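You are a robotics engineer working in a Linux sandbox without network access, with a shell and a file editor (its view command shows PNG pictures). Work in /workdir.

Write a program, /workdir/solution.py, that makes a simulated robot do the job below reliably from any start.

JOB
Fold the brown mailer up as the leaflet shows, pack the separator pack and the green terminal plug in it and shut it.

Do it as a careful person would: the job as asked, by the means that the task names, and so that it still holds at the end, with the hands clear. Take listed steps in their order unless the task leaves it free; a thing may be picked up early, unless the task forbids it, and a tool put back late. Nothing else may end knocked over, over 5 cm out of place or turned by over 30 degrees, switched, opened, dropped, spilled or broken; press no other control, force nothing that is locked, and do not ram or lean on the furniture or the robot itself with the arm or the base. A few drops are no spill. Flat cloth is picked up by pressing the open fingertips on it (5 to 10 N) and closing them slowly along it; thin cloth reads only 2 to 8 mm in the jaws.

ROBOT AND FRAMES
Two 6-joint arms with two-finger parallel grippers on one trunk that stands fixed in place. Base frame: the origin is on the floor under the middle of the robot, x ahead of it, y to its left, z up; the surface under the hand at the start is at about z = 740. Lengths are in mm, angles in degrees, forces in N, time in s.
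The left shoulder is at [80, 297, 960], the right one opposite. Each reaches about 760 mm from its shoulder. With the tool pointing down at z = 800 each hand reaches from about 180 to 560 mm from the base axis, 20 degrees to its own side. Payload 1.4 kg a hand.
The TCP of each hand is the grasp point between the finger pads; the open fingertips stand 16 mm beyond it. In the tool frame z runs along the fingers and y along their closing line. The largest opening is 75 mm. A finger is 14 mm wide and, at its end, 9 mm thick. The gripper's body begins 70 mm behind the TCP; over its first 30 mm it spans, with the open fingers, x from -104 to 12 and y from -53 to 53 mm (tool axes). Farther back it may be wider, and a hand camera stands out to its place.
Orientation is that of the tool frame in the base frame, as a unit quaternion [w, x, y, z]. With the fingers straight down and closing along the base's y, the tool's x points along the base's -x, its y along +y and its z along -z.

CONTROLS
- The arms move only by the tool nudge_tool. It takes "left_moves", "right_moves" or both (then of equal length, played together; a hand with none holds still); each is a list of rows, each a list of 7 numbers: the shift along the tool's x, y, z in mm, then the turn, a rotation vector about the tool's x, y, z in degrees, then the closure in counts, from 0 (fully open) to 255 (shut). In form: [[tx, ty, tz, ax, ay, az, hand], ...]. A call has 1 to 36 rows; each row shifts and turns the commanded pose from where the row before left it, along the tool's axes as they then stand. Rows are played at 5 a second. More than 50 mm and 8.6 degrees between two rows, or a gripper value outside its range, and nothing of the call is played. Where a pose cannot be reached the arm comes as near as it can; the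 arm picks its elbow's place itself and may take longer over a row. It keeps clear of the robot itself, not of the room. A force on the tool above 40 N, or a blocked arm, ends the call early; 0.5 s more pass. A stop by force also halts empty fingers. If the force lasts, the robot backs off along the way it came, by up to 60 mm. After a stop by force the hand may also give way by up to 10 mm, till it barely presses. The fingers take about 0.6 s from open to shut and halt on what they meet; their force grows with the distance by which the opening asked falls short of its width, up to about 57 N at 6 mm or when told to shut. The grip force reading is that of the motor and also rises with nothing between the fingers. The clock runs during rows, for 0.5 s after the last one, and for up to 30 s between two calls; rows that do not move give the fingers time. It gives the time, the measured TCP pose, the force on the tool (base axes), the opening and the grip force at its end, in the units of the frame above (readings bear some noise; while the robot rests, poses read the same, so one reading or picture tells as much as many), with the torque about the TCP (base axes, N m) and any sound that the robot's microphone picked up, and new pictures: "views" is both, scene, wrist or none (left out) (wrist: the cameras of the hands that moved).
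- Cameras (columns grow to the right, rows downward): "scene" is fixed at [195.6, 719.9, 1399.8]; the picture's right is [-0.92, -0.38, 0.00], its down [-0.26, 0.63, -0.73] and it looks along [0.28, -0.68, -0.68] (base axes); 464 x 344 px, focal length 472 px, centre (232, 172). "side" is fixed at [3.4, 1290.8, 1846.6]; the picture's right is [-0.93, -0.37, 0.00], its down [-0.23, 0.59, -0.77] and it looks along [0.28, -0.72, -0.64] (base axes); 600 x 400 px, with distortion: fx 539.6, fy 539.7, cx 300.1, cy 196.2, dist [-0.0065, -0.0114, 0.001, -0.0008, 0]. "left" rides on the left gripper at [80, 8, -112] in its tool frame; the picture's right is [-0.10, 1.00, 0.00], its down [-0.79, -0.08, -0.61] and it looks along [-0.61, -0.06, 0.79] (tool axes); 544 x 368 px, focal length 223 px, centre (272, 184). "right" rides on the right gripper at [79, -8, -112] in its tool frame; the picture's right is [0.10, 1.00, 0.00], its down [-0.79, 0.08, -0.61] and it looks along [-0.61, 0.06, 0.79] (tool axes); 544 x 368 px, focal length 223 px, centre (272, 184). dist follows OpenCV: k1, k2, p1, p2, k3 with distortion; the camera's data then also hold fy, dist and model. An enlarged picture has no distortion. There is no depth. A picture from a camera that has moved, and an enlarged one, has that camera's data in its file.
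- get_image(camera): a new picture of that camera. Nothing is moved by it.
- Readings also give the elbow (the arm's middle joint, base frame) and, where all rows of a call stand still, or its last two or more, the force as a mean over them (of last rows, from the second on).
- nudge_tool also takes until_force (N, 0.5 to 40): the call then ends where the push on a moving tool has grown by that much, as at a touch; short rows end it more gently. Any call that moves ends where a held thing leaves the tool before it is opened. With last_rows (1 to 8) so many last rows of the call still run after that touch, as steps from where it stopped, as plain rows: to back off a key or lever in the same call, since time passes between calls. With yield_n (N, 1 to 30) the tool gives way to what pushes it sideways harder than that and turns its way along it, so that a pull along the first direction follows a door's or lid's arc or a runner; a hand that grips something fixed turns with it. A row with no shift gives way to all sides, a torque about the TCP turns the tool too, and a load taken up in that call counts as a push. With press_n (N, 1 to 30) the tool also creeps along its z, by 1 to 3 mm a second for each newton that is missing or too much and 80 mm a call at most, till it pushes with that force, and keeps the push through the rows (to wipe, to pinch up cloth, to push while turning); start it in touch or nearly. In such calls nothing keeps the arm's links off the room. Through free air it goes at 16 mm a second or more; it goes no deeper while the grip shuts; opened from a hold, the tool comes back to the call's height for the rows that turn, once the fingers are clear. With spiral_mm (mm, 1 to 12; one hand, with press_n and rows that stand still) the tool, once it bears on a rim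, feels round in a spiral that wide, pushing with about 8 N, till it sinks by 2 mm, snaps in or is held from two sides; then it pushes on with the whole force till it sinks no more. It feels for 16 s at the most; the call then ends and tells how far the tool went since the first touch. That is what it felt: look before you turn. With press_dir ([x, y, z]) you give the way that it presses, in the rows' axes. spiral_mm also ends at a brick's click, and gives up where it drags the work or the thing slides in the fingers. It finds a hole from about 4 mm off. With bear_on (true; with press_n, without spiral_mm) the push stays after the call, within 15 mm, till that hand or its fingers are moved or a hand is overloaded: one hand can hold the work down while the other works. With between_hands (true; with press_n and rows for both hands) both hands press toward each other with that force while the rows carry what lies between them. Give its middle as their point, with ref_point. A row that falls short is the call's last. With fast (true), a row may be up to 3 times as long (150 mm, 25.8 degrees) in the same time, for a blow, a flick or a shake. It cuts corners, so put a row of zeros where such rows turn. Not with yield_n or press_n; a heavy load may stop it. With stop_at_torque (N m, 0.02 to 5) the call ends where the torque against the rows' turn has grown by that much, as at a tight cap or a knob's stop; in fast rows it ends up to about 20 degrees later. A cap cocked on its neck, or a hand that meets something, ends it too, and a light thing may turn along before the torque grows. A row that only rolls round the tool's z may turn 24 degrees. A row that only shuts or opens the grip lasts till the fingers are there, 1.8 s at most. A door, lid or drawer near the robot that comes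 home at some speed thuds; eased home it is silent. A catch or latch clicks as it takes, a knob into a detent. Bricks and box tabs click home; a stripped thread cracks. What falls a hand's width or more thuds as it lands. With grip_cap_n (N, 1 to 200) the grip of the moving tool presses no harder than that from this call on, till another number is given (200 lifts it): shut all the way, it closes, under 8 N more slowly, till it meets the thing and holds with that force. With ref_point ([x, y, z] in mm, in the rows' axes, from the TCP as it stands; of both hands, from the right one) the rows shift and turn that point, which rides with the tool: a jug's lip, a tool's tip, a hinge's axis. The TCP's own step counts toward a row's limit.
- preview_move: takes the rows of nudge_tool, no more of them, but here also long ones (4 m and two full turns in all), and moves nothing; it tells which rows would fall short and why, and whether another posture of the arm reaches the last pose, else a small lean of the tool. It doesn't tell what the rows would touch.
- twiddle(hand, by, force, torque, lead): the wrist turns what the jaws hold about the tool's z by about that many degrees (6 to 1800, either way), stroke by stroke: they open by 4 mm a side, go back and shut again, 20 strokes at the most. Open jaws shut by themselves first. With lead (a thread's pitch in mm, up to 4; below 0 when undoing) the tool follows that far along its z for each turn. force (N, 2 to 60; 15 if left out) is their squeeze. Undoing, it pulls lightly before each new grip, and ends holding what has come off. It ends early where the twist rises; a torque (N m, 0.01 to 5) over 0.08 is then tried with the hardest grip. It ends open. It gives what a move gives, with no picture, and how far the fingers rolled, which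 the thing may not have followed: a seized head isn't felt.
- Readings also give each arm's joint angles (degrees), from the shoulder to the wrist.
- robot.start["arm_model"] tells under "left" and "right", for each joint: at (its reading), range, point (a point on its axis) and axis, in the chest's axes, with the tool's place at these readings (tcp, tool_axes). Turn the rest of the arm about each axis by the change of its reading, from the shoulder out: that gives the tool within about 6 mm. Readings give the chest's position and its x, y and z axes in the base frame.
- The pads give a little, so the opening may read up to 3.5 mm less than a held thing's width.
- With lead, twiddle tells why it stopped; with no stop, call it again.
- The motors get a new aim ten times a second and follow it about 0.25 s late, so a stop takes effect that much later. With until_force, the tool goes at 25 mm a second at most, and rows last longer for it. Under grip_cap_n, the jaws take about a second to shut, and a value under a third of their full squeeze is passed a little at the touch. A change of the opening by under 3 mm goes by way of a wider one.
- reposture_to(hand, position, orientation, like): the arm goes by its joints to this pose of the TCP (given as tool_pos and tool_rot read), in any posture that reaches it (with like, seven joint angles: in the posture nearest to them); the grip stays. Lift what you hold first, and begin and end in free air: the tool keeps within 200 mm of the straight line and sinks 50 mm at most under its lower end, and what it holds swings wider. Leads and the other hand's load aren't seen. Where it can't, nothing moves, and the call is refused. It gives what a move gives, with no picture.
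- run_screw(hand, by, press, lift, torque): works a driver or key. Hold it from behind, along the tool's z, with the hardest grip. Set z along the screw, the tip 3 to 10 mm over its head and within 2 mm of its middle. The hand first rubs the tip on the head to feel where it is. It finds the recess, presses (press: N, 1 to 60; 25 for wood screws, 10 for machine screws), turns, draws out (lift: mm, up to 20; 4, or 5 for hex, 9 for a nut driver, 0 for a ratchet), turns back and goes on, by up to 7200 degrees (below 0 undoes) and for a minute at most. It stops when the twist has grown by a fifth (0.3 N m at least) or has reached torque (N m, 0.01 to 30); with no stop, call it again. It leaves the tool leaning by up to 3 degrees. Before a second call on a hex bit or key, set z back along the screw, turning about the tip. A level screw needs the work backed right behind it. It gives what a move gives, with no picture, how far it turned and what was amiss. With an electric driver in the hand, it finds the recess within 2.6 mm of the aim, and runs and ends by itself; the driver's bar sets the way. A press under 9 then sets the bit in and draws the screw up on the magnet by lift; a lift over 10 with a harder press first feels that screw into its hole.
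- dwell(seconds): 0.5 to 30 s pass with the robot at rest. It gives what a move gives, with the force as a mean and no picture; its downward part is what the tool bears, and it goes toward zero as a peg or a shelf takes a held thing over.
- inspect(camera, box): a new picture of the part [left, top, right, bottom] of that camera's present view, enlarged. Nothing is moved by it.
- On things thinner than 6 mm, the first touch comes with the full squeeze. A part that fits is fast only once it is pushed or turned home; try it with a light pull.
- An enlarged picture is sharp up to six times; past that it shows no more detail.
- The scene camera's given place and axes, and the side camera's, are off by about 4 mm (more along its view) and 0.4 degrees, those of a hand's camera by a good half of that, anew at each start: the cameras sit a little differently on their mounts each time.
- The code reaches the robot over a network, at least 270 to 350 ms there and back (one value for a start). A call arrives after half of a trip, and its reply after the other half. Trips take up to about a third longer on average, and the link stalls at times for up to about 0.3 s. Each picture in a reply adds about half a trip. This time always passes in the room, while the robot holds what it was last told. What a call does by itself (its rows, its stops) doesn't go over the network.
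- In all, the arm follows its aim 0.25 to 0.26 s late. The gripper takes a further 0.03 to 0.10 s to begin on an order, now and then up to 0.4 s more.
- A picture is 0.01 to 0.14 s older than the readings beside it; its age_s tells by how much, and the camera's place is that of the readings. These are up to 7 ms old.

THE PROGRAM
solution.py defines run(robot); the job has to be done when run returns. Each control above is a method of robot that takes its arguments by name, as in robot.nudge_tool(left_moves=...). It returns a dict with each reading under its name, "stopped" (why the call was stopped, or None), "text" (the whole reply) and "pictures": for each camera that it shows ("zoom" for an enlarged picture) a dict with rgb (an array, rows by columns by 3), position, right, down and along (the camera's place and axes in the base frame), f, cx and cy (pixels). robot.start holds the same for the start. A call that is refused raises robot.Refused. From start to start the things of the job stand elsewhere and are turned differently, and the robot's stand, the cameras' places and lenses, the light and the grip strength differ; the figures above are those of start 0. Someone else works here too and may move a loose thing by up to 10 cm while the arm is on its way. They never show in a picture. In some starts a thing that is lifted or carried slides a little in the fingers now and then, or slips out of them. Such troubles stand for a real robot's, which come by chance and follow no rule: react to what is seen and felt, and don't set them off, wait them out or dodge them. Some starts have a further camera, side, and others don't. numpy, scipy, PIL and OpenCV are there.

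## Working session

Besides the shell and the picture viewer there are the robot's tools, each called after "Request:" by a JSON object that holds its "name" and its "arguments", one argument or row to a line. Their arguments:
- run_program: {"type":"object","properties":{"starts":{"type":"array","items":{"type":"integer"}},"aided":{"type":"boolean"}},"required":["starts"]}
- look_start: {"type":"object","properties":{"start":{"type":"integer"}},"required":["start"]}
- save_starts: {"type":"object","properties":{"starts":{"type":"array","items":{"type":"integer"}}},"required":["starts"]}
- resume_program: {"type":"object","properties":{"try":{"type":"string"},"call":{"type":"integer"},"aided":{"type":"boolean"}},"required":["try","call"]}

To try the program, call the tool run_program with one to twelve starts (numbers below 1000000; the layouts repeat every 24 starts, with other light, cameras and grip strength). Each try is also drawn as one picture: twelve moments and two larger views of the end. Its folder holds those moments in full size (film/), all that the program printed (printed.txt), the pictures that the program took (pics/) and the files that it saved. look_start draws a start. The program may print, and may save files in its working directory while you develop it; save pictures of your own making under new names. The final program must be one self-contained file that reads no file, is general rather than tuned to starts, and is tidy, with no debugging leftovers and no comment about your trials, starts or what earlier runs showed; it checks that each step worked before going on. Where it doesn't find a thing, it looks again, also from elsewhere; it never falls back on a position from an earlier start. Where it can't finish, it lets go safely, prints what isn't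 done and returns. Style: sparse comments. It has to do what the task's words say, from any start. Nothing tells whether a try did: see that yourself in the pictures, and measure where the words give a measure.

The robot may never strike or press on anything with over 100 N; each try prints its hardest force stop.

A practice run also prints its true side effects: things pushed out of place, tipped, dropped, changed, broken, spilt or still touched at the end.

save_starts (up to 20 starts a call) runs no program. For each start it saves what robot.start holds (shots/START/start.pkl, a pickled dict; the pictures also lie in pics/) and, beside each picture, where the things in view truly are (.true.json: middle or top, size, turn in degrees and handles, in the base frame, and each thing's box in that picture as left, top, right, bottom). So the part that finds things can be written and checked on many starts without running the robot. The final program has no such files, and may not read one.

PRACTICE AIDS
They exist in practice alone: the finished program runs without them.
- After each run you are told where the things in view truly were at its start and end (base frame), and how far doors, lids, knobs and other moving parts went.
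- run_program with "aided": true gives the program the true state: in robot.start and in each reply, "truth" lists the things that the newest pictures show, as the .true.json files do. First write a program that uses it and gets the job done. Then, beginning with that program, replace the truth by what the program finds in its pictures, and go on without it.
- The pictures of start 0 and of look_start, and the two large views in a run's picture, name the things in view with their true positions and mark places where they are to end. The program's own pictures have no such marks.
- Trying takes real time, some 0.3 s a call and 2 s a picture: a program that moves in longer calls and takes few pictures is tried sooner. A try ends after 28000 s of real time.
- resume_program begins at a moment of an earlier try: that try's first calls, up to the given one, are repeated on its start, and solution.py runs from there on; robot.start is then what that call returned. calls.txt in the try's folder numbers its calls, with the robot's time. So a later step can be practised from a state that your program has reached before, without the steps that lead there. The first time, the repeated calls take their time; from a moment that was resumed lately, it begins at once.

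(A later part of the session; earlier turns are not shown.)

```bash
cd /workdir; cat src/d_skills.py src/e_job.py steps.py dev.py
```

```text
# ---------------------------------------------------------------- folding moves

def hinge_of(box, hand, name, along=0):
    """A frame on a flat flap's hinge, its x toward the free edge, and the flap's length."""
    panel = PANELS[name]
    x, y = np.abs(panel.hinge[0]), panel.hinge[1]
    frame = box.side(hand).sub(x, along) if x else box.side(hand).sub(along, y, panel.heading)
    return frame, np.abs(np.subtract(panel.outline, panel.hinge) @ [cos(panel.heading), sin(panel.heading)]).max()


def astride(hinge, length, camera, lean, width=75, rocked=-1.5, z=1, grip=OPEN, press=0, share=0.1):
    """An open hand over a flat flap: the far finger pins the card behind the hinge, the near one is at the edge."""
    tilt = ry(-rocked)
    p = hinge(length + 2.5 - 75, 0, z) + hinge.R @ tilt @ [width / 2, 0, 5.5 * sin(lean)]
    return Aim(p, hinge.tool(camera, lean, first=tilt), grip, -press * UP, (share - 0.5) * width * hinge.R @ tilt[:, 0])


def round_hinge(length, angle, preload=6, depth=12):
    """Where a fingertip pushes a flap to an angle: below its edge at first, then on its outer face."""
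    t = np.clip((angle - 80) / 50, 0, 1)
    edge = np.array([length * cos(angle) - preload, 0, max(length * sin(angle) - depth, 6)])
    face = np.array([(length - depth - 1) * cos(angle) + 4 * sin(angle), 0, (length - depth - 1) * sin(angle) + 4])
    return edge * (1 - t) + face * t


def between(start, end, step=9):
    return np.linspace(start, end, int(abs(end - start) / step) + 2)


def sweep(hinge, length, start, end, preload=6, width=0):
    return [Aim(hinge(*round_hinge(length, a, preload) - [width / 2, 0, 0])) for a in between(start, end)]


def edgewise(flap, x, y, heading, camera, out=0):
    """A hand that pinches a flap, its tips at a point of the flat outline; it comes from a heading, its camera to one side."""
    along, across = (flap.R @ [cos(a), sin(a), 0] for a in (heading, heading + 90 * camera))
    return Aim(flap(x, y, 0) + out * along, np.array([across, np.cross(-along, across), -along]).T)


def on_back_ear(box, hand, wall, slant, spot, out=0, ear=90):
    """The tips lie at a spot up the wall and out from it; with no slant the hand stands square to the wall."""
    flap = unfold(box.side(hand), {"back wall": wall, "right back ear": ear})["right back ear"]
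    return edgewise(flap, 83.4 + spot[1], HALF_DEPTH + spot[0], slant, -1, out)


def on_front_wall(box, wall, out=0, spot=(-51, 24)):
    return edgewise(unfold(box, {"front wall": wall})["front wall"], spot[0], -HALF_DEPTH - spot[1], 270, -1, out)


def tipped(box, angle):
    """The mailer rocked back on its back wall's hinge."""
    pivot, Q = np.array([0, HALF_DEPTH, 0]), rx(-angle)
    return Frame(box(*(pivot - Q @ pivot)), box.R @ Q)


def blend(a, b, t):
    return a.sub(*a.local(b.origin)[:2] * t, azimuth(b.R[:, 0] @ a.R) * t)

# ---------------------------------------------------------------- the job

SURVEY = ((190, 0, 130, 270, 10, None), (140, 60, 80, 270, 30, None), (140, -10, 70, 270, 25, 0), (125, 20, 70, 240, 0, None),
          (130, 0, 70, 305, 0, None), (155, 30, 140, 0, 0, None), (130, -60, 80, 0, 25, None), (155, 60, 90, 22, 10, 0),
          (200, 110, 120, 315, 30, None))
FLAT_SPOT = WORLD.sub(344, 0, -90)
PASS_SPOT = WORLD.sub(385, -10, -135)
BEND_SPOT = WORLD.sub(355, 35, -45)
WORK_SPOT = WORLD.sub(425, 0, -90)
EAR_SPOT = (21, 22)
NONE = np.zeros(3)


class Job:
    def __init__(self, robot):
        self.robot, self.arms = robot, Arms(robot)
        self.box, self.angles = None, {}

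    def views(self, *hands):
        return [View(self.robot.get_image(camera=h)["pictures"][h], self.arms[h]) for h in hands]

    def look(self, *hands, scan={}, free=()):
        """Updates the mailer's pose; hinges in scan are sought over a range of angles, free ones near their last."""
        views = self.views(*hands)
        box, angles, *_ = track(views, self.box, self.angles, unsure=list(scan), reaches=(14, 8, 5))
        for name, (low, high) in scan.items():
            angles[name] = max(between(low, high, 2.5), key=lambda a: evidence(views, Shape(box, {**angles, name: a}), name))
        self.box, self.angles, count, share = track(views, box, angles, [*scan, *free])
        return count, share

    def survey(self):
        pictures = self.robot.start["pictures"]
        views = [View(pictures["scene"])] + [View(pictures[h], self.arms[h]) for h in HANDS]
        stand = WORLD.sub(350, np.clip(find_blank(views)[0].origin[1], -60, 80), -90)
        views = []
        for x, y, z, *attitude in SURVEY:
            self.arms.move({h: [Aim(stand.side(h)(x, y, z), stand.side(h).tool(*attitude), OPEN)] for h in HANDS},
                           step=35, turn=7, swing=True, wait=2)
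            views += self.views(*HANDS)
        self.box, seen = calibrate(self.arms, views, find_blank(views)[0])
        return seen

    def aside(self, *hands, out=200):
        sides = {h: FLAT_SPOT.side(h) for h in hands}
        self.arms.move({h: [Aim(s(out, 10, 125), s.tool(310, 20), force=NONE)] for h, s in sides.items()}, step=35, swing=True)
        for hand in self.arms.adrift & set(hands):
            self.arms.anchor(hand)

    def find_flat(self, *hands):
        views = self.views(*hands)
        box, _, count, share = track(views, self.box, self.angles, reaches=(30, 20, 12, 6, 4, 3), spread=40)
        if count < 60 or share < 0.7:
            self.aside(*HANDS)
            views = self.views(*HANDS)
            box, _, count, share = track(views, find_blank(views)[0], self.angles, reaches=(14, 8, 5, 3))
        self.box = box
        return count, share

    def slide(self, goal):
        arms, used = self.arms, None
        for _ in range(20):
            off = goal.local(self.box.origin)
            if abs(off[0]) < 14 and abs(off[1]) < 7 and abs(azimuth(self.box.R[:, 0] @ goal.R)) < 4:
                return
            shove, hand = plan_shove(self.box, goal)
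            if hand != used:
                self.aside(OTHER[hand], out=320)
            used, start = hand, shove.place + 11 * shove.out

            def at(place, z, force=NONE):
                p = self.box(place.real, place.imag, z)
                return Aim(p, reaching(hand, p), SHUT, force)
            arms.go(hand, at(start, 70), step=35, swing=True, wait=2)
            before = self.box
            self.find_flat(hand)
            if np.linalg.norm(self.box.origin - before.origin) > 20 or arms[hand].aim.p[2] > TABLE + 80:
                continue
            arms.go(hand, at(start, 8), wait=1)
            arms.settle(hand, tries=1)
            path = shove.shifts + shove.turns * shove.place
            arms.go(hand, at(start, -1, -1.5 * UP), *[at(p, -1, -1.5 * UP) for p in path], step=10, wait=2)
            lag = path[-1] - complex(*self.box.local(arms[hand].pose()[0])[:2])
            if 3 < abs(lag) < 45:
                arms.go(hand, at(path[-1] + 0.9 * lag, -1, -1.5 * UP), step=8, wait=2)
            self.note(hand[0], np.round(shove.place), np.round(path[-1]), self.box.local(arms[hand].pose()[0]), arms[hand].force @ self.box.R)
            back = complex(*self.box.local(arms[hand].pose()[0])[:2]) + 4 * shove.out * shove.turns[-1]
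            arms.go(hand, at(back, 8), at(back, 110), wait=2)
            self.box = self.box.sub(shove.shifts[-1].real, shove.shifts[-1].imag, np.degrees(np.angle(shove.turns[-1])))
            self.find_flat(hand)
        raise Trouble("the blank could not be slid into place")

    def pry(self, hand, name, along, camera, lean):
        """Pinches a flat flap's edge and rocks the hand until the crease keeps the edge off the table."""
        arms = self.arms
        for attempt in range(14):
            def over(*args, **options):
                return astride(*hinge_of(self.box, hand, name, along + (0, 5, -5)[attempt % 3]), camera, lean, *args, **options)
            arms.go(hand, over(z=40), swing=not attempt, wait=2, grip_cap_n=200)
            self.look(hand, scan={name: (0, 40)})
            if self.enough(name, attempt):
                return
            rocked, share = -1.5, (0.5, 0.4, 0.6)[attempt % 3]
            try:
                arms.go(hand, over(z=15), over(z=9), over(z=5), step=15, wait=1)
                arms.settle(hand, tries=1)
                arms.go(hand, over(press=20, share=share), wait=1)
                arms.go(hand, over(70, grip=SHUT, press=20, share=share), wait=4, grip_cap_n=13)
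                width = arms[hand].width
                if width > hinge_of(self.box, hand, name)[1]:
                    rocked = 30
                    arms.go(hand, *[over(width - 0.07 * a, a, grip=SHUT, press=18) for a in between(0, rocked, 6)])
                self.note(width)
            except Stopped as e:
                self.note(e)
                rocked = min(rocked, 15)
            arms.go(hand, *[over(75, rocked, press=6)] * 2, over(75, rocked, z=25), grip_cap_n=200)
        raise Trouble(f"the {name} could not be lifted")

    def hold(self, hand, out, along, lean, camera=0, press=15):
        side = self.box.side(hand)
        self.arms.go(hand, Aim(side(out, along, 90), side.tool(camera, lean), gap(60)), swing=True)
        self.arms.go(hand, *[Aim(side(out, along, z)) for z in (18, 11, 6)], Aim(side(out, along, 3), force=-press * UP), wait=1)

    def rise(self, hand, height=70):
        self.arms.go(hand, Aim(self.arms[hand].aim.p + 5 * UP, force=NONE), Aim(self.arms[hand].aim.p + height * UP))

    def crease(self, hand, name, along, angle):
        """Bends a pried side flap with one fingertip."""
        arms, (hinge, length) = self.arms, hinge_of(self.box, hand, name, along)
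        arms.go(hand, Aim(hinge(length + 14, 0, 80), hinge.tool(270, 30, 0), SHUT), *[Aim(hinge(length + 14, 0, z)) for z in (16, 5)], wait=1)
        arms.go(hand, *sweep(hinge, length, 10, 10), step=8, wait=1)
        arms.go(hand, *sweep(hinge, length, 10, angle), wait=4)
        back = sweep(hinge, length, angle - 4, 0.55 * angle, 0)
        arms.go(hand, *back, Aim(back[-1].p + 35 * hinge.R[:, 0]), Aim(hinge(length, 10, 100), hinge.tool(270, 15, 0), OPEN), wait=1)
        self.look(hand, scan={name: (0, 120)})

    def grip_back_ear(self, hand, slant, spot):
        def on(out):
            wall = self.angles.get("back wall", 0)
            return on_back_ear(self.box, hand, wall, slant - out / 5, spot, out, min(self.angles[hand + " back ear"], 90))
        self.arms.go(hand, on(85)._replace(grip=gap(36)), swing=True, wait=2)
        self.look(hand, free=[hand + " back ear", "back wall"])
        self.arms.go(hand, on(25), on(0), step=15, wait=1)
        self.arms.settle(hand)
        self.arms.go(hand, Aim(grip=SHUT), wait=3)

    def tip_back(self):
        """Creases the back wall by an ear and lays it flat again, which lifts the base and the front wall."""
        arms, start = self.arms, self.box

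        def on(wall, slant=33, box=PASS_SPOT):
            return on_back_ear(box, "right", wall, slant, EAR_SPOT)
        self.grip_back_ear("right", 3, EAR_SPOT)
        arms.go("right", *[on(0, 3, blend(start, PASS_SPOT, t)) for t in np.linspace(0, 1, 12)], wait=1)
        arms.go("right", Aim(grip=gap(16)), Aim(), on(0), wait=1)
        arms.settle("right")
        arms.go("right", Aim(grip=SHUT), wait=3)
        self.note("regripped")
        arms.go("right", *[on(a)._replace(force=-3 * UP) for a in between(0, 90, 6)], wait=1)
        self.note("stroke")
        arms.dwell(20)
        arms.go("right", *map(on, between(84, 0, 6)), Aim(force=NONE), wait=1)
        self.box, self.angles["back wall"] = PASS_SPOT, 47
        self.note("tipped")

    def raise_front(self):
        arms, start, tilt = self.arms, self.box, self.angles["back wall"]
        up = tipped(start, tilt)
        arms.go("left", on_front_wall(up, 0, 75)._replace(grip=gap(65)), swing=True, wait=1)
        self.note("before")
        arms.go("left", on_front_wall(up, 0), step=15, wait=1)
        arms.go("left", Aim(grip=SHUT), wait=3)
        self.note("gripped")
        arms.go("right", Aim(grip=gap(36)), wait=1)
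        arms.go("right", on_back_ear(start, "right", 0, 10, EAR_SPOT, 90))
        self.aside("right", out=260)
        arms.go("left", *[on_front_wall(tipped(blend(start, BEND_SPOT, t / 2), tilt * (1 - t)), 90 * t) for t in np.linspace(0, 1, 10)],
                *[on_front_wall(blend(start, BEND_SPOT, t), 90) for t in np.linspace(0.5, 1, 6)], wait=1)
        arms.go("left", Aim(force=-6 * UP), wait=2)
        self.box, self.angles["front wall"] = BEND_SPOT, 90
        self.box = BEND_SPOT.sub(0, BEND_SPOT.local(arms["left"].pose()[0])[1] + HALF_DEPTH + 1)
        self.watch("right")
        self.look("right", free=["back wall", "front wall"])
        spot = self.box.local(arms["left"].pose()[0])[::2]
        self.note("upright", spot)
        arms.go("left", *[on_front_wall(self.box, a, 0, spot)._replace(force=-3 * UP) for a in between(90, 148, 6)], wait=1)
        self.note("over")
        arms.dwell(30)
        arms.dwell(10)
        arms.go("left", *[on_front_wall(self.box, a, 0, spot) for a in between(140, 90, 6)], Aim(force=-12 * UP), wait=1)
        self.look("right", scan={"back wall": (15, 55)}, free=["front wall"])

    def watch(self, hand):
        side = self.box.side(hand)
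        self.arms.go(hand, Aim(side(190, -70, 130), side.tool(290, 25), OPEN, NONE), step=35, swing=True, wait=2)

    def turn_front_ear(self, hand):
        arms, side = self.arms, self.box.side(hand)
        corner = side.sub(83.4, -HALF_DEPTH - 35 * cos(self.angles["front wall"]))

        def behind(a, z=32, off=6):
            return Aim(corner(39 * cos(a) + off * sin(a), 39 * sin(a) - off * cos(a), z))
        arms.go(hand, behind(0, 90, 18)._replace(R=side.tool(255, 50, 345), grip=SHUT), swing=True)
        arms.go(hand, behind(0, off=18), wait=1)
        arms.go(hand, *map(behind, between(0, 155)), wait=8)
        self.note("over")
        arms.go(hand, *map(behind, between(150, 60)), behind(45, off=12), Aim(side(190, -70, 110), side.tool(290, 25), OPEN), wait=1)
        self.look(hand, scan={hand + " front ear": (0, 120)}, free=["front wall"])

    def raise_back(self):
        arms, spot = self.arms, (22, 24)
        self.hold("right", 124, 0, 20, 320, 8)
        arms.go("left", Aim(force=NONE), Aim(grip=gap(24)), wait=1)
        arms.go("left", on_front_wall(self.box, 90, 90))
        self.look("left", scan={"back wall": (15, 55)}, free=["front wall"])
        self.grip_back_ear("left", 48, spot)
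        self.rise("right")
        self.aside("right", out=260)
        start, wall = self.box, self.angles["back wall"]
        arms.go("left", *[on_back_ear(blend(start, WORK_SPOT, t), "left", wall + (86 - wall) * t, 48, spot) for t in np.linspace(0, 1, 12)], wait=1)
        arms.go("left", on_back_ear(WORK_SPOT, "left", 94, 48, spot, ear=88)._replace(force=-12 * UP), wait=1)
        self.box = WORK_SPOT
        self.angles.update({"back wall": 88, "left back ear": 88})
        self.watch("right")
        self.look("right", free=["back wall", "lid", "right back ear", "front wall", "right front ear"])

    def roll_side(self, hand):
        arms, side = self.arms, self.box.side(hand)

        def finger(x, z, width, tilt):
            return Aim(side(x, -6, z) + side.R @ ry(tilt)[:, 0] * width / 2, side.tool(270, 33, first=ry(tilt)), gap(width))

        def pushing(outer, inner, width, tilt, depth=12):
            x, _, z = round_hinge(58.2, outer + inner, 6, depth)
            return finger(HALF_WIDTH + 65 * cos(outer) + x, max(65 * sin(outer) + z - 6 * (outer + inner < 15), 7), width, tilt)
        arms.go(hand, finger(225, 80, 0, 35), swing=True)
        arms.go(hand, finger(225, 18, 0, 35), finger(225, 7, 0, 35), wait=1)
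        arms.go(hand, *[pushing(*a) for a in ((0, 22, 0, 35, 20), (0, 40, 0, 35, 20), (10, 40, 0, 35, 20), (22, 40, 0, 35, 20), (35, 40, 0, 30, 20),
                                               (50, 40, 0, 25, 20), (65, 42, 10, 25, 20), (80, 45, 35, 25, 20), (90, 50, 54, 25, 18))], step=10)
        self.note("up")
        arms.go(hand, pushing(90, 65, 54, 25, 16), pushing(90, 90, 52, 22, 14), finger(44, 46, 44, 14), step=10, slippery=True)
        self.note("over")
        for a in ((50, 34, 38, 7), (58, 26, 32, 2), (70, 22, 17, 0)):
            arms.go(hand, finger(*a), step=8, wait=1, slippery=True)
            self.note(a)

    def lock_side(self, hand):
        arms, side = self.arms, self.box.side(hand)
        arms.go(hand, Aim(side(83, -6, 21), grip=SHUT), step=6, wait=5, grip_cap_n=12, slippery=True)
        self.note("12 N")
        for press in (15, 28):
            arms.go(hand, Aim(force=-press * UP), wait=2, slippery=True)
            self.note("press", press)
        arms.go(hand, Aim(force=NONE), wait=5, grip_cap_n=200, slippery=True)
        self.note("57 N")
        arms.go(hand, Aim(grip=gap(30)), wait=4)
        self.note("open")

    def enough(self, name, attempt):
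        return self.angles[name] > 8

    def note(self, *a):
        pass
def start(J):
    n=J.survey(); J.M=Map(J.box,J.robot.start); print(n,J.box.origin-J.M.T.origin); J.slide(FLAT_SPOT); J.mark('slid')
def flat(J):
    J.aside(*HANDS)
    for h in ('left','right'):
        J.hold(OTHER[h],125,0,30)
        J.pry(h,h+' inner wall',5,270,15); J.pry(h,h+' back ear',80,270,22)
        J.rise(OTHER[h]); J.aside(*HANDS)
    J.mark('pried')
def ears(J):
    for h in ('right','left'):
        J.hold(OTHER[h],48,5,20)
        J.crease(h,h+' back ear',84,178); J.rise(OTHER[h]); J.aside(*HANDS)
    J.mark('ears')
def front(J):
    J.cam='scene'; J.tip_back(); J.mark('tipped'); J.raise_front(); J.mark('front')
    J.turn_front_ear('right'); J.mark('fear')
def walls(J):
    J.raise_back(); J.mark('back')
def roll(J):
    J.cam='right'; J.roll_side('right'); J.mark('roll'); J.lock_side('right')
import sys,pickle,glob,numpy as np
np.set_printoptions(precision=1,suppress=True,linewidth=220)
G={}
for f in sorted(glob.glob('/workdir/src/*.py')): exec(compile(open(f).read(),f,'exec'),globals())
def truth(r): return {t['name'].replace('brown mailer ',''):t for t in r.get('truth',[])}
def short(n): return ''.join(w[0] for w in n.split())
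def angles(r):
    T=truth(r); m=T.get('brown mailer',{})
    return str((m.get('centre'),m.get('yaw'),m.get('tilt'))).replace('.0','')+' '+' '.join(f"{short(n)}={t['now']:.0f}" for n,t in sorted(T.items()) if 'now' in t and abs(t['now'])>1.5)
def tframe(r): m=truth(r)['brown mailer']; return Frame([*m['centre'][:2],740],rz(m['yaw']))
def oldcal(A):
    for h in HANDS:
        x=pickle.load(open(f'/workdir/cal22_{h}.pkl','rb')); e=np.array([x[:6],x[12:18],x[24:30]]); e[0,0]-=e[2,0]*np.radians(20); A[h].recalibrate(e,x[6:12])
def sync(A,h,up=0):
    p,R=A[h].measured; p=p+[0,0,up]; q=Rotation.from_matrix(R).as_quat()
    A.take(A.robot.reposture_to(hand=h,position=list(map(float,p-R@TIP)),orientation=list(map(float,np.roll(q,1))),like=list(A.reply[h+'_joint angles'])))
    A[h].resync(); A[h].command=(p,R)
def show(A,h,F,tag=''):
    p,R=A[h].pose(); a=A[h].aim
    print(tag,h[0],'p',F.local(p),'e',(p-a.p)@F.R,'dR',unrot(R@a.R.T)@F.R,'F',A[h].force@F.R,'w',A[h].width,angles(A.reply))
def proj(pic,P):
    d=np.asarray(P,float)-pic['position']; z=d@pic['along']
    return np.stack([d@pic['right']/z*pic['f']+pic['cx'],d@pic['down']/z*pic['f']+pic['cy']],-1)
def zoom(A,P,r,cam='scene',tag='',start=22):
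    pic=pickle.load(open(f'/workdir/shots/{start}/start.pkl','rb'))['pictures'][cam]
    c=proj(pic,P); k=r*pic['f']/((np.array(P)-pic['position'])@pic['along']); H,W=pic['rgb'].shape[:2]
    kx=k*W/H; x=np.clip(c[0],kx,W-kx); y=np.clip(c[1],k,H-k)
    r=A.robot.inspect(camera=cam,box=[int(max(0,x-kx)),int(max(0,y-k)),int(min(W,x+kx)),int(min(H,y+k))])
    print('  Z',tag,angles(r)); return r
class Counting:
    def __init__(s,r): s._r=r; s.n=0; s.t=0; s.last={}; s.start=r.start; s.Refused=r.Refused
    def __getattr__(s,k):
        f=getattr(s._r,k)
        def g(**a): s.n+=1; return f(**a)
        return g
def heights(r): return ' '.join(f"{short(n)}:{t['handles'][0][2]-741:.0f}" for n,t in sorted(truth(r).items()) if 'handles' in t)
def begin(robot,ups=(0,0)):
    robot=Counting(robot); A=Arms(robot); oldcal(A)
    for h,u in zip(HANDS,ups): sync(A,h,u)
    return robot,A
def see(A,cam='scene'):
    r=A.robot.get_image(camera=cam); return r
class Map:
    def __init__(s,B,r): s.T=tframe(r); s.B=B
    def __call__(s,r):
        F=tframe(r); return Frame(s.B(*s.T.local(F.origin)),s.B.R@s.T.R.T@F.R)
import os,time
class Logging(Counting):
    def __getattr__(s,k):
        f=getattr(s._r,k)
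        def g(**a):
            s.n+=1; r=f(**a)
            if 'truth' in r: s.last=r
            if 'time_s' in r: s.t=r['time_s']
            for l in r.get('text','').splitlines():
                if any(w in l.lower() for w in ('sound','heard','click','thud')): print('   SOUND',s.n,l[:100])
            return r
        return g
def est(J): return ' '.join(f"{short(n)}={a:.0f}" for n,a in sorted(J.angles.items()) if abs(a)>1.5)
class Dev(Job):
    M=None; saved=0
    def views(s,*hands):
        V=[]; s.raw=[]; s.T={}
        for h in hands:
            r=s.robot.get_image(camera=h); V.append(View(r['pictures'][h],s.arms[h])); s.T.update(truth(r))
            s.raw.append((r['pictures'][h],V[-1].camera.origin,V[-1].camera.R))
        return V
    def look(s,*hands,**k):
        before=(s.box.origin,s.box.R,dict(s.angles)); out=Job.look(s,*hands,**k); r={'truth':list(s.T.values())}; e=''
        if s.M and 'brown mailer' in s.T: F=s.M(r); e=f"err{F.local(s.box.origin)[:2]} {wrap(azimuth(s.box.R[:,0])-azimuth(F.R[:,0])):.1f}"
        s.saved+=1; pickle.dump((s.raw,before,k,(s.box.origin,s.box.R,dict(s.angles)),s.T),open(f'look{s.saved:03d}.pkl','wb'))
        print(f'L{s.saved}',''.join(h[0] for h in hands),out and f'{out[0]} {out[1]:.2f}',e,'|',' '.join(f"{short(n)}={s.angles.get(n,0):.0f}" for n in [*k.get('scan',()),*k.get('free',())]),'|',angles(r)); return out
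    def find_flat(s,*hands):
        b=s.box; out=Job.find_flat(s,*hands); r={'truth':list(s.T.values())}; e=''
        if s.M and 'brown mailer' in s.T: F=s.M(r); e=f"err{F.local(s.box.origin)[:2]} {wrap(azimuth(s.box.R[:,0])-azimuth(F.R[:,0])):.1f}"
        print('F',out[0],f'{out[1]:.2f}',e,'pred',s.box.local(b.origin)[:2],f'{azimuth(b.R[:,0]@s.box.R):.0f}','at',s.box.origin[:2],f'{azimuth(s.box.R[:,0]):.0f}'); return out
    cam=None
    def note(s,*a):
        if s.cam: s.robot.get_image(camera=s.cam)
        print('  ',*a,angles(s.robot.last),'w',*[round(s.arms[h].width,1) for h in HANDS],*([f"e{h[0]}{(s.arms[h].pose()[0]-s.arms[h].aim.p)@s.box.R} F{s.arms[h].force@s.box.R}" for h in HANDS if s.arms[h].aim.p[2]<TABLE+118] if s.cam else []))
    def mark(s,name):
        st={k:v for k,v in s.__dict__.items() if k not in('robot','arms','raw','T')}
        pickle.dump((plain(st),plain({h:s.arms[h].__dict__ for h in HANDS}),s.robot.n),open(f'mark_{name}.pkl','wb')); print('MARK',name,'call',s.robot.n,'t',getattr(s.robot,'t',0))
    def restore(s,run,name):
        st,arms,n=pickle.load(open(f'/workdir/runs/{run}/mark_{name}.pkl','rb')); s.__dict__.update(unplain(st)); s.robot.n=n
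        for h in HANDS:
            s.arms[h].__dict__.update(unplain(arms[h]))
            if h+'_tool_pos' in s.robot.start: s.arms[h].read(s.robot.start)
def plain(x):
    if isinstance(x,Frame): return ('F!',x.origin,x.R)
    if isinstance(x,Aim): return ('A!',tuple(x))
    if isinstance(x,Map): return ('M!',plain(x.T),plain(x.B))
    if isinstance(x,dict): return {k:plain(v) for k,v in x.items()}
    return x
def unplain(x):
    if isinstance(x,dict): return {k:unplain(v) for k,v in x.items()}
    if isinstance(x,tuple) and len(x) and isinstance(x[0],str):
        if x[0]=='F!': return Frame(*x[1:])
        if x[0]=='A!': return Aim(*x[1])
        if x[0]=='M!': m=Map.__new__(Map); m.T,m.B=unplain(x[1]),unplain(x[2]); return m
    return x
def devjob(robot):
    J=Dev(Logging(robot)); J.robot.last=robot.start; return J

def guard(J,*stages):
    import traceback
    try:
        for f in stages: f(J)
    except (Trouble,J.robot.Refused) as e:
        print('TROUBLE',str(e)[:300],[f'{f.name}:{f.lineno}' for f in traceback.extract_tb(e.__traceback__)[1:] if f.name not in('play','move','go','g')],'call',J.robot.n,angles(J.robot.last))
    except Exception as e:
        print('BUG',repr(e)[:300],[f'{f.name}:{f.lineno}' for f in traceback.extract_tb(e.__traceback__)[1:]])
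exec(open('/workdir/steps.py').read())
def retruth(J):
    "after a resume: take the state from the truth"
    r=J.robot.get_image(camera='scene'); T=truth(r)
    for h in HANDS: T.update(truth(J.robot.get_image(camera=h)))
    r={'truth':list(T.values())}; J.box=J.M(r); J.angles.update({n:t['now'] for n,t in T.items() if 'now' in t}); print('START',angles(r))
```

```bash
cd /workdir; cat src/c_vision.py src/c_wpush.py; cat tools/dry.py tools/clear.py tools/last.sh; cat /tmp/t.py
```

```text
# ---------------------------------------------------------------- seeing

class View:
    """A picture, the pose of its camera, and its colours measured against the table's."""

    def __init__(self, picture, arm=None):
        self.f, self.centre = picture["f"], np.array([picture["cx"], picture["cy"]]) - 0.5
        self.camera = Frame(picture["position"], np.array([picture[k] for k in ("right", "down", "along")]).T)
        self.size = np.array(picture["rgb"].shape[1::-1])
        r, g, b = np.log(cv2.GaussianBlur(picture["rgb"].astype(np.float32), (0, 0), 0.7) + 10).transpose(2, 0, 1)
        light, warm, green = (r + g + b) / 3, r - b, g - (r + b) / 2
        bright = light > np.percentile(light, 70)
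        table = bright & (warm <= np.percentile(warm[bright], 40))
        self.light, self.warm, self.green = (c - np.median(c[table]) for c in (light, warm, green))
        self.card = (self.warm > 0.27) & (self.green < 0.12 + 0.15 * self.warm)
        self.bare = (np.abs(self.warm) < 0.2) & (self.light > -0.7)
        if arm:
            p, R = arm.measured
            self.hand, self.q, self.terms = arm.name, arm.q, error_terms(arm.name, arm.q)
            self.mount = Frame((self.camera.origin - p) @ R, R.T @ self.camera.R)
            self.camera = self.placed(arm.errors, arm.camera_error)
        self.nominal = self.camera

    def placed(self, errors, camera_error):
        p, R = forward(self.hand, self.q + (errors * self.terms).sum(0))[:2]
        return Frame(p + R @ (self.mount.origin + camera_error[:3]), R @ rot(camera_error[3:]) @ self.mount.R)

    def project(self, points, camera=None):
        d = (camera or self.camera).local(points)
        return d[..., :2] / np.maximum(d[..., 2:], 1) * self.f + self.centre

    def rays(self, pixels):
        return np.c_[(pixels - self.centre) / self.f, np.ones(len(pixels))] @ self.camera.R.T

    def shows(self, pixels, border=2):
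        return ((pixels >= border) & (pixels < self.size - 1 - border)).all(-1)

    def sample(self, image, pixels):
        return map_coordinates(image.astype(np.float32), [pixels[..., 1], pixels[..., 0]], order=1, mode="nearest")


def edge_samples():
    """Points along the panels' edges and along the slots and slits: owner, place, tangent, whether in a slit."""
    samples, names = [], list(PANELS)
    for i, panel in enumerate(PANELS.values()):
        corners = np.array([(x, y, 0) for x, y in panel.outline])
        for a, b in zip(corners, np.roll(corners, -1, 0)):
            length = np.linalg.norm(b - a)
            for t in np.linspace(0, 1, int(length / 4) + 2)[1:-1] if length > 7 else ():
                p = a + (b - a) * t
                if abs(p[0]) < 208 or not 15 < abs(p[1]) < 41:
                    samples.append((i, p, (b - a) / length, False))
    for hand, s in SIDE.items():
        for end, k in (("front", -1), ("back", 1)):
            samples += [(0, (s * 81.2, k * y, 0), (0, 1, 0), True) for y in range(21, 37, 3)]
            samples += [(names.index(f"{hand} {end} ear"), (s * x, k * 54.7, 0), (1, 0, 0), True) for x in range(90, 128, 4)]
    return map(np.array, zip(*samples))


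def panel_masks():
    masks = np.zeros((len(PANELS), 600, 600), np.uint8)
    for mask, panel in zip(masks, PANELS.values()):
        cv2.fillPoly(mask, [np.round((np.array(panel.outline) + 300) * 16).astype(np.int32)], 1, shift=4)
    return masks.astype(bool)


EDGE_OWNER, EDGE_POINTS, EDGE_TANGENTS, EDGE_SLIT = edge_samples()
INNER, OUTLINE, SLIT = range(3)
MASKS = panel_masks()


class Shape:
    """The mailer at a pose with its hinges at given angles."""

    def __init__(self, frame, angles):
        frames = unfold(frame, angles)
        self.origins, self.axes = (np.array([getattr(frames[n], k) for n in PANELS]) for k in ("origin", "R"))
        self.points = self.origins[EDGE_OWNER] + np.einsum("nij,nj->ni", self.axes[EDGE_OWNER], EDGE_POINTS)

    def hit(self, view, pixels):
        """The nearest panel at each pixel, or -1."""
        start = np.einsum("pi,pij->pj", view.camera.origin - self.origins, self.axes)[:, None]
        way = view.rays(pixels) @ self.axes
        depth = -start[..., 2] / np.where(way[..., 2] == 0, 1e-9, way[..., 2])
        x, y = np.clip(start[..., :2] + way[..., :2] * depth[..., None] + 300.5, 0, 599).astype(int).transpose(2, 0, 1)
        depth = np.where(MASKS[np.arange(len(PANELS))[:, None], y, x] & (depth > 0), depth, np.inf)
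        return np.where(np.isfinite(depth.min(0)), depth.argmin(0), -1)

    def edges(self, view):
        """The edge samples in sight: their numbers, pixels, outward normals and kinds."""
        pixels = view.project(self.points)
        along = view.project(self.points + np.einsum("nij,nj->ni", self.axes[EDGE_OWNER], EDGE_TANGENTS)) - pixels
        normals = along[:, ::-1] * [1, -1] / (np.linalg.norm(along, axis=1, keepdims=True) + 1e-9)
        ahead, behind = (self.hit(view, pixels + s * normals) for s in (2.5, -2.5))
        normals[ahead == EDGE_OWNER] *= -1
        beyond = np.where(ahead == EDGE_OWNER, behind, ahead)
        far = self.hit(view, pixels + 5 * normals)
        level = np.abs((self.axes[beyond, :, 2] * self.axes[EDGE_OWNER, :, 2]).sum(1))
        outline = (beyond < 0) & (far < 0)
        edge = ((ahead == EDGE_OWNER) != (behind == EDGE_OWNER)) & (outline | (beyond >= 0) & (level < 0.85))
        slit = ((ahead == EDGE_OWNER) | (behind == EDGE_OWNER)) & (beyond >= 0) & (level > 0.998)
        seen = np.where(EDGE_SLIT, slit, edge) & view.shows(pixels)
        return np.flatnonzero(seen), pixels[seen], normals[seen], np.where(EDGE_SLIT, SLIT, outline)[seen]


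def find_edges(view, pixels, normals, kinds, reach):
    """Looks along each normal for the edge; gives its offset in pixels and its strength, 1 for a plain one."""
    s = np.arange(-reach - 4.5, reach + 4.6, 0.5)
    line = pixels[:, None] + normals[:, None] * s[:, None]
    light, warm = view.sample(view.light, line), view.sample(view.warm, line)
    inside, outside, tone = np.s_[:, 4:-14], np.s_[:, 14:-4], warm + light / 2
    rise, fade = light[outside] - light[inside], warm[inside] - warm[outside]
    on_table = (light[outside] > -1) & (rise > 0) & (warm[inside] > 0.27) & (warm[outside] < 0.3)
    on_card = np.minimum(warm[inside], warm[outside]) > 0.27
    banks = np.minimum(tone[:, :-18], tone[:, 18:])
    dip = (banks - tone[:, 9:-9]) * (np.minimum(warm[:, :-18], warm[:, 18:]) > 0.27)
    strength = np.choose(kinds[:, None], [np.abs(rise) * on_card / 0.12, np.clip(fade, 0, 0.5) * on_table / 0.2, dip / 0.1])
    rows, best = np.arange(len(pixels)), np.argmax(strength * (1 - 0.3 * np.abs(s[9:-9]) / max(reach, 3)), 1)
    window = rows[:, None], best[:, None] + np.arange(18)
    step = np.diff(light)[window] * np.where(kinds == OUTLINE, 1, np.sign(rise[rows, best]))[:, None] * (np.abs(np.arange(18) - 8.5) < 5)
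    hollow = banks[rows, best, None] - (tone[:, 1:] + tone[:, :-1])[window] / 2
    weight = np.maximum(np.where(kinds[:, None] == SLIT, hollow, step), 0) ** 2 + 1e-9
    return (weight * (s[window[1]] + 0.25)).sum(1) / weight.sum(1), strength[rows, best]


def carried_by(hinges):
    """Which edge samples move with any of these hinges."""
    moving = set(hinges)
    for name, panel in PANELS.items():
        if panel.parent in moving:
            moving.add(name)
    return np.array([name in moving for name in PANELS])[EDGE_OWNER]


def match(view, shape, reach, unsure=()):
    numbers, pixels, normals, kinds = shape.edges(view)
    offset, strength = find_edges(view, pixels, normals, kinds, reach)
    found = (strength > 1) & ~carried_by(unsure)[numbers] & ((kinds != INNER) | (reach < 6))
    return numbers[found], (pixels + normals * offset[:, None])[found], normals[found]


def misfit(view, shape, matched, camera=None):
    numbers, pixels, normals = matched
    return ((view.project(shape.points[numbers], camera) - pixels) * normals).sum(1)


def find_blank(views):
    """The flat blank's frame, from a plan of the table that all views add to."""
    cell = 4
    x, y = np.meshgrid(np.arange(-100, 900, cell), np.arange(-560, 560, cell))
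    grid = np.dstack([x, y, np.full(x.shape, TABLE)])
    plan, seen = np.zeros(x.shape, np.float32), np.ones(x.shape, np.float32)
    for view in views:
        pixels = view.project(grid)
        vote = view.sample(view.card.astype(np.float32) - view.bare, pixels) * view.shows(pixels)
        plan, seen = plan + vote, seen + np.abs(vote)
    blank = MASKS.any(0).astype(np.uint8)
    stencil = cv2.resize(2 * blank.astype(np.float32) - cv2.dilate(blank, np.ones((45, 45))), None, fx=1 / cell, fy=1 / cell, interpolation=cv2.INTER_AREA)
    middle, best = 300 / cell - 0.5, (-np.inf,)
    for turn in range(-180, 180, 4):
        turned = cv2.warpAffine(stencil, cv2.getRotationMatrix2D((middle, middle), -turn, 1), stencil.shape)
        _, score, _, (i, j) = cv2.minMaxLoc(cv2.matchTemplate(plan / seen, turned, cv2.TM_CCORR))
        best = max(best, (score / np.abs(stencil).sum(), x[0, i] + middle * cell, y[j, 0] + middle * cell, turn))
    return WORLD.sub(*best[1:]), best[0]


def moved(frame, x):
    return Frame(frame.origin + x[:3], rot(x[3:6]) @ frame.R)


def refine(residuals, x, scale, rounds=2):
    """Robust least squares from x, with x itself as the residuals of the prior; gives the covariance too."""
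    for _ in range(rounds):
        r = residuals(x)
        J = np.array([residuals(x + d) - r for d in np.eye(len(x)) * 1e-3]).T * 1e3
        step = np.zeros(len(x))
        for _ in range(5):
            weighted = J.T / (1 + ((r + J @ step) / scale) ** 2)
            covariance = np.linalg.inv(weighted @ J + np.eye(len(x)))
            step = -covariance @ (weighted @ r + x)
        x = x + step
    return x, covariance


def resect(view, shape):
    """Where the camera must be to see the shape as it does, and how firmly each direction is known."""
    start, x, spread = view.camera, np.zeros(6), 30
    for reach in (30, 20, 12, 6, 4, 3):
        matched = match(view, shape, reach)
        x, covariance = refine(lambda x: misfit(view, shape, matched, moved(start, x * spread)), x, reach / 6)
        view.camera = moved(start, x * spread)
    close = np.abs(misfit(view, shape, matched)) < 1
    found, view.camera = view.camera, start
    return (found, covariance * spread ** 2 * 0.6) if close.sum() > max(45, 0.7 * len(close)) else None


def calibrate(arms, views, blank):
    """Fits the joints' errors, the cameras' mounts and the blank's pose to views of the flat blank."""
    spread = np.r_[[3.0] * 6, [1.0] * 6, [2.0] * 6, [2.0] * 3, [0.25] * 3]
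    floor, sights = np.diag([0.7, 0.7, 0.7, 0.2, 0.2, 0.2]) ** 2, []
    for view in views:
        found = resect(view, Shape(blank, {}))
        if found:
            sights.append((view, found[0], np.linalg.cholesky(np.linalg.inv(found[1] + floor)).T))

    def unpack(x):
        parts = {h: (p[:18].reshape(3, 6), p[18:]) for h, p in zip(HANDS, x[3:].reshape(2, -1) * spread)}
        return blank.sub(*x[:3] * 30), parts

    def residuals(x):
        frame, parts = unpack(x)
        out = np.zeros((len(sights), 6))
        for row, (view, seen, weight) in zip(out, sights):
            camera = view.placed(*parts[view.hand])
            row[:] = weight @ np.r_[blank(*frame.local(camera.origin)) - seen.origin, unrot(blank.R @ frame.R.T @ camera.R @ seen.R.T)]
        return out.ravel()

    x = np.zeros(3 + 2 * len(spread))
    for scale in (50, 10, 4):
        x = refine(residuals, x, scale, 1)[0]
    frame, parts = unpack(x)
    for hand, (errors, camera_error) in parts.items():
        arms[hand].recalibrate(errors, camera_error)
    for view in views:
        view.camera = view.nominal = view.placed(*parts[view.hand])
    good = np.linalg.norm(residuals(x).reshape(-1, 6), axis=1) < 7
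    return frame, {h: int(sum(ok and s[0].hand == h for ok, s in zip(good, sights))) for h in HANDS}


def track(views, frame, angles, free=(), unsure=(), reaches=(5, 3), spread=15):
    """Refines the mailer's pose, the free hinges' angles and the cameras; gives how many edges fit, and their share."""
    x = np.zeros(3 + len(free) + 6 * len(views))
    starts = [view.nominal for view in views]

    def state(x):
        turned = {name: angles.get(name, 0) + 10 * a for name, a in zip(free, x[3:])}
        return frame.sub(*x[:3] * [spread, spread, spread / 2]), {**angles, **turned}

    def cameras(x):
        for start, e in zip(starts, x[3 + len(free):].reshape(-1, 6)):
            Q, arm = rot(0.4 * e[3:]), 130 * start.R[:, 2]
            yield Frame(start.origin + 1.2 * e[:3] + arm - Q @ arm, Q @ start.R)

    def residuals(x):
        shape = Shape(*state(x))
        return np.concatenate([misfit(view, shape, m, c) for view, m, c in zip(views, matches, cameras(x))]) / 2

    for reach in reaches:
        matches = [match(view, Shape(*state(x)), reach, unsure) for view in views]
        x = refine(residuals, x, reach / 8)[0]
        for view, camera in zip(views, cameras(x)):
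            view.camera = camera
    close = np.abs(residuals(x)) < 0.7
    return *state(x), int(close.sum()), close.mean() if len(close) else 0


def evidence(views, shape, hinge):
    """How well the pictures bear out the edges that move with this hinge."""
    wanted, score = carried_by([hinge]), 0
    for view in views:
        numbers, pixels, normals, kinds = shape.edges(view)
        hand = view.sample(view.warm + view.light, pixels - 3 * normals) < -0.9
        keep = wanted[numbers] & (kinds != SLIT) & ~hand
        offset, strength = find_edges(view, pixels[keep], normals[keep], kinds[keep], 1.5)
        score += (np.clip(strength / 1.6, 0, 1) * (np.abs(offset) < 2) - 0.4).sum()
    return score

# ---------------------------------------------------------------- sliding the flat blank

FRICTION_CENTRE, FRICTION_RADIUS = 70j, 140.0
BLANK_HULL = np.array([complex(x, y) for x, y in both_halves([(133, -113), (211, -50), (211, 50), (130, 195), (65, 272)])])
Shove = namedtuple("Shove", "place out shifts turns")


def make_shoves():
    """Strokes of a fingertip in a corner of the blank, and how the blank follows; points are complex numbers."""
    shoves = []
    for s in (1, -1):
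        for x, y, out, cone in ((138.5, -60, -45, 56), (138.5, 60, 45, 56), (79.5, 220, 50, 50), (215, 0, 0, 24),
                                (50, -119, -90, 24), (190, -56, -90, 24), (190, 56, 90, 24), (135.5, 177, 0, 20)):
            place, away = complex(s * x, y), complex(s * cos(out), sin(out))
            for off in np.linspace(-cone, cone, 1 + 2 * round(cone / 14)):
                push, arm = -away * np.exp(1j * np.radians(off)), place - FRICTION_CENTRE
                spin = (arm.conjugate() * push).imag / FRICTION_RADIUS ** 2 + 1e-9
                pole = FRICTION_CENTRE + 1j * push / spin
                for length in (8, 15, 25, 40, 60, 85, 120, 170):
                    turns = np.exp(1j * np.linspace(0, 1, 7) * np.sign(spin) * length / abs(place - pole))
                    if length < 100 or cone > 40:
                        shoves.append(Shove(place, away, pole * (1 - turns), turns))
    return shoves


SHOVES = make_shoves()


def planar(frame):
    return complex(*frame.origin[:2]), complex(*frame.R[:2, 0])


def reach_cost(hand, points):
    r = np.abs(points - complex(*FOOT[hand][:2]))
    return np.where((points.real > 240) & (r > 220) & (r < 570), np.maximum(r - 400, 0) / 15, np.inf).max(-1)


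def plan_shove(box, goal, keep_off=(), beam=40):
    """The first of a few strokes that bring the blank nearest to the goal, and the hand for it."""
    places, shifts, turns = (np.array([getattr(s, k) for s in SHOVES]) for k in ("place", "shifts", "turns"))
    shifts, turns = shifts[:, ::3], turns[:, ::3]
    effort = 14 + np.abs(shifts[:, -1] + (turns[:, -1] - 1) * places) / 25
    (at, heading), (goal_at, goal_heading) = planar(box), planar(goal)
    far = max((at + heading * BLANK_HULL).real.max(), goal_at.real + 280) + 3
    at, heading, spent, first, best = np.array([at]), np.array([heading]), np.zeros(1), None, (np.inf, None, None)
    for _ in range(5):
        ats, headings = at[:, None, None] + heading[:, None, None] * shifts, heading[:, None, None] * turns
        reach = np.array([reach_cost(h, ats + headings * places[:, None]) for h in HANDS])
        hull = ats[..., 1:, None] + headings[..., 1:, None] * BLANK_HULL
        centre = ats[..., -1] + headings[..., -1] * FRICTION_CENTRE
        cost = spent[:, None] + effort + reach.min(0) + 3 * np.maximum(hull.real.max((-1, -2)) - far, 0) + np.maximum(340 - centre.real, 0)
        for thing in keep_off:
            cost += np.maximum(90 - np.abs(hull - thing).min((-1, -2)), 0)
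        miss = np.hypot(np.abs(centre - goal_at - goal_heading * FRICTION_CENTRE), 170 * np.angle(headings[..., -1] / goal_heading))
        i, j = np.unravel_index(np.argsort((cost + 1.5 * miss).ravel())[:beam], cost.shape)
        first = [(SHOVES[b], HANDS[reach[:, a, b].argmin()]) if first is None else first[a] for a, b in zip(i, j)]
        at, heading, spent = ats[i, j, -1], headings[i, j, -1], cost[i, j]
        score = spent + 4 * miss[i, j]
        if score.min() < best[0]:
            best = score.min(), *first[score.argmin()]
    return best[1:]


def reaching(hand, p, camera=0, least=0):
    """Fingers down at a point, the camera outward, the hand leaning toward its shoulder as far as it must."""
    side = WORLD.sub(0, 0, -90).side(hand)
    way = (FOOT[hand] - p) @ side.R
    return side.tool(camera, np.clip((np.hypot(*way[:2]) - 450) / 3.2, least, 50), azimuth(way))
exec(open('/workdir/tools/clear.py').read())
class Dry:
    """kinematic stand-in: follows commands exactly; reports bar / hand-hand / table closeness"""
    class Refused(Exception): pass
    def __init__(s,start=22,verbose=True):
        s.start=pickle.load(open(f'/workdir/shots/{start}/start.pkl','rb')); s.state={}; s.t=0; s.verbose=verbose; s.hook=None; s.n=0; s.min_width=0; s.table=False
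        for h in HANDS: a=Arm(h,s.start); s.state[h]=[a.measured[0]-a.measured[1]@TIP,a.measured[1],0]
    def reply(s):
        r={'stopped':None,'text':'','pictures':{},'time_s':s.t}
        for h,(p,R,g) in s.state.items():
            r[h+'_tool_pos']=p; r[h+'_tool_rot']=np.roll(Rotation.from_matrix(R).as_quat(),1); r[h+'_grip_width']=max(75*(1-g/255),s.min_width); r[h+'_force']=[0,0,0]; r[h+'_joint angles']=[0]*7
        return r
    def preview_move(s,**k): s.t+=.35; return {'text':''}
    def reposture_to(s,**k): return s.reply()
    def dwell(s,seconds): s.t+=seconds; return s.reply()
    def nudge_tool(s,**k):
        n=max(len(k.get(h+'_moves',[])) for h in HANDS); s.t+=n*.2+.85; bad={}; s.n+=1
        for i in range(n):
            for h in HANDS:
                if h+'_moves' in k:
                    r=k[h+'_moves'][i]; p,R,_=s.state[h]; s.state[h]=[p+R@r[:3],R@rot(r[3:6]),r[6]]
            if i%3==0 or i==n-1:
                aims={h:Aim(p+R@TIP,R,g) for h,(p,R,g) in s.state.items()}; C={h:cloud(h,a) for h,a in aims.items()}
                for h,(X,L) in C.items():
                    low=X[:,2]<872
                    if low.any() and X[low,0].min()<180: bad[h[0]+'BAR']=min(bad.get(h[0]+'BAR',999),X[low,0].min())
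                    nt=~np.char.startswith(L,'f0')
                    if X[nt,2].min()<748 and s.table: bad[h[0]+'table']=min(bad.get(h[0]+'table',999),X[nt,2].min()-740)
                    m=inverse(h,aims[h].p,aims[h].R)[1]
                    if m<8: bad[h[0]+'margin']=min(bad.get(h[0]+'margin',99),m)
                    if s.hook: s.hook(h,X,L,bad)
                if np.linalg.norm(aims['left'].p-aims['right'].p)<330:
                    g=HM.gap((C['left'][0][::3],C['left'][1][::3]),(C['right'][0][::3],C['right'][1][::3]))
                    if g[0]<30: key=f'gap {g[1]}-{g[2]}'; bad[key]=min(bad.get(key,99),g[0])
        if bad and s.verbose:
            import traceback; st=[f'{f.name}:{f.lineno}' for f in traceback.extract_stack()[:-1] if f.name not in('play','move','go','g','<module>')]
            print('DRY',st[-2:],{k:round(v) for k,v in bad.items()})
        return s.reply()
exec(open('/workdir/steps.py').read())
class DryJob(Job):
    def look(s,*h,scan={},free=()):
        for n,(lo,hi) in scan.items(): s.angles[n]=s.angles.get(n,-5)+10 if hi<50 else 52 if hi<70 else 42 if 'inner' in n else 80 if n=='front wall' else 92
        return 200,.9
    def find_flat(s,*h): return 200,.9
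    def mark(s,n): print('MARK',n,round(s.robot.t))
def dryjob(B):
    D=Dry(22); J=DryJob(D); J.box=B; return J

def touches(J,lim=3,skip=()):
    def hook(h,X,L,bad):
        import traceback
        if any(f.name in skip for f in traceback.extract_stack()): return
        Fs=unfold(J.box,J.angles); near=np.linalg.norm(X-J.box.origin,axis=1)<330; X,L=X[near][::2],L[near][::2]
        for n,p in PANELS.items():
            if Fs[n].R[2,2]<.97 and len(X):
                d=panel_dist(X,Fs[n],p.outline); i=np.argmin(d)
                if d[i]<lim: bad[f'{h[0]}:{L[i][:4]}-{short(n)}']=d[i]
    J.robot.hook=hook

def dryrun(B,angles,*stages,setup=None):
    global JOINT_STIFFNESS
    import io,contextlib
    K=JOINT_STIFFNESS.copy()
    for ff in (1,0):
        JOINT_STIFFNESS=K*(1 if ff else 1e6); J=dryjob(B); J.angles=dict(angles); J.robot.verbose=False; J.aside(*HANDS)
        if setup: setup(J)
        J.robot.verbose=True; out=io.StringIO()
        if not ff: touches(J,skip=('tip_back','raise_front'))
        with contextlib.redirect_stdout(out):
            try:
                for f in stages: f(J)
            except Trouble as e:
                import traceback; print('TROUBLE',e,[f'{f.name}:{f.lineno}' for f in traceback.extract_tb(e.__traceback__)[1:] if f.name not in('play','move','go','g')])
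        last=None
        for l in out.getvalue().splitlines():
            if l.startswith('DRY'):
                d=eval(l[l.index('{'):]); d={k:v for k,v in d.items() if ('BAR' in k or 'margin' in k)==bool(ff) and not ':f0' in k and (not k.startswith('gap') or v<22)}
                if d and d!=last: print(l[:l.index('{')],d)
                last=d
            elif not ff or 'TROUBLE' in l: print(l)
    JOINT_STIFFNESS=K
import sys; sys.path.insert(0,'/workdir')
import hand as HM
exec(open('/workdir/dev.py').read())
from scipy.spatial import cKDTree
def panel_dist(X,F,outline):
    L=F.local(X); P=np.array(outline,float); a=P; b=np.roll(P,-1,0); d=b-a
    t=np.clip(((L[:,None,:2]-a)*d).sum(2)/(d*d).sum(1),0,1); e=np.linalg.norm(L[:,None,:2]-a-t[...,None]*d,axis=2).min(1)
    y=L[:,1:2]; ins=(((a[:,1]>y)!=(b[:,1]>y))&(L[:,:1]<a[:,0]+(y-a[:,1])*d[:,0]/np.where(d[:,1]==0,1e-9,d[:,1]))).sum(1)%2==1
    return np.hypot(np.where(ins,0,e),L[:,2])
def cloud(h,aim):
    w=round(75*(1-(aim.grip if aim.grip is not None else 255)/255)/3)*3
    return HM.cloud(h,aim.p-aim.R@TIP,aim.R,w)
def clear(aims,B,ang,tag='',lim=14):
    Fs=unfold(B,ang); C={h:cloud(h,a) for h,a in aims.items()}; out=[]
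    for h,a in aims.items():
        q,m=inverse(h,a.p,a.R); X,L=C[h]; s=f'{h[0]} m{m:.0f} q{q.round().astype(int).tolist()}'
        low=X[:,2]<872
        if low.any() and X[low,0].min()<190: s+=f' BAR{X[low,0].min():.0f}'
        nt=~np.char.startswith(L,'f0'); i=np.argmin(X[nt,2])
        if X[nt,2][i]<752: s+=f' table:{X[nt,2][i]-740:.0f}{L[nt][i]}'
        for n,p in PANELS.items():
            d=panel_dist(X,Fs[n],p.outline); i=np.argmin(d)
            if d[i]<lim: s+=f' {short(n)}:{d[i]:.0f}{L[i]}'
        out.append(s)
    if len(C)==2: g=HM.gap(C['left'],C['right']); out.append(f'gap {g[0]:.0f} {g[1]} {g[2]}')
    print(tag,' | '.join(out))
def draw(aims,B,ang,sc=1.3):
    Fs=unfold(B,ang); ims=[]
    for ax in ((0,1),(0,2),(1,2)):
        im=np.full((440,520,3),255,np.uint8); c=np.array([260,260 if ax[1]==1 else 420])
        f=lambda X:(B.local(np.array(X))[:,ax]*[sc,-sc]+c).round().astype(np.int32)
        for h,a in aims.items():
            for p in f(cloud(h,a)[0]): cv2.circle(im,tuple(map(int,p)),0,(90,90,200) if h=='left' else (90,170,90))
        for n,p in PANELS.items(): cv2.polylines(im,[f([Fs[n](x,y,0) for x,y in p.outline])],True,(160,80,0),1,cv2.LINE_AA)
        ims.append(im)
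    return np.hstack(ims)
def save(*ims):
    cv2.imwrite('/workdir/view/a.png',np.vstack(ims)[...,::-1])
def both(**k): return {f'{h} {n.replace("_"," ")}':v for n,v in k.items() for h in HANDS}
#!/bin/bash
# montage of the last run's pictures: last.sh cols scale [skip] [count]
cd /workdir; d=${D:-$(ls -d runs/*|tail -1)}; python3 tools/mont.py view/a.png ${1:-4} ${2:-1} $(ls $d/pics/*.png | grep -v /000_ | tail -n +${3:-1} | head -${4:-16}); date +%T
exec(open('/workdir/tools/dry.py').read())
dryrun(WORLD.sub(352,0,-88),both(back_ear=92,inner_wall=22),front,walls,roll)
```

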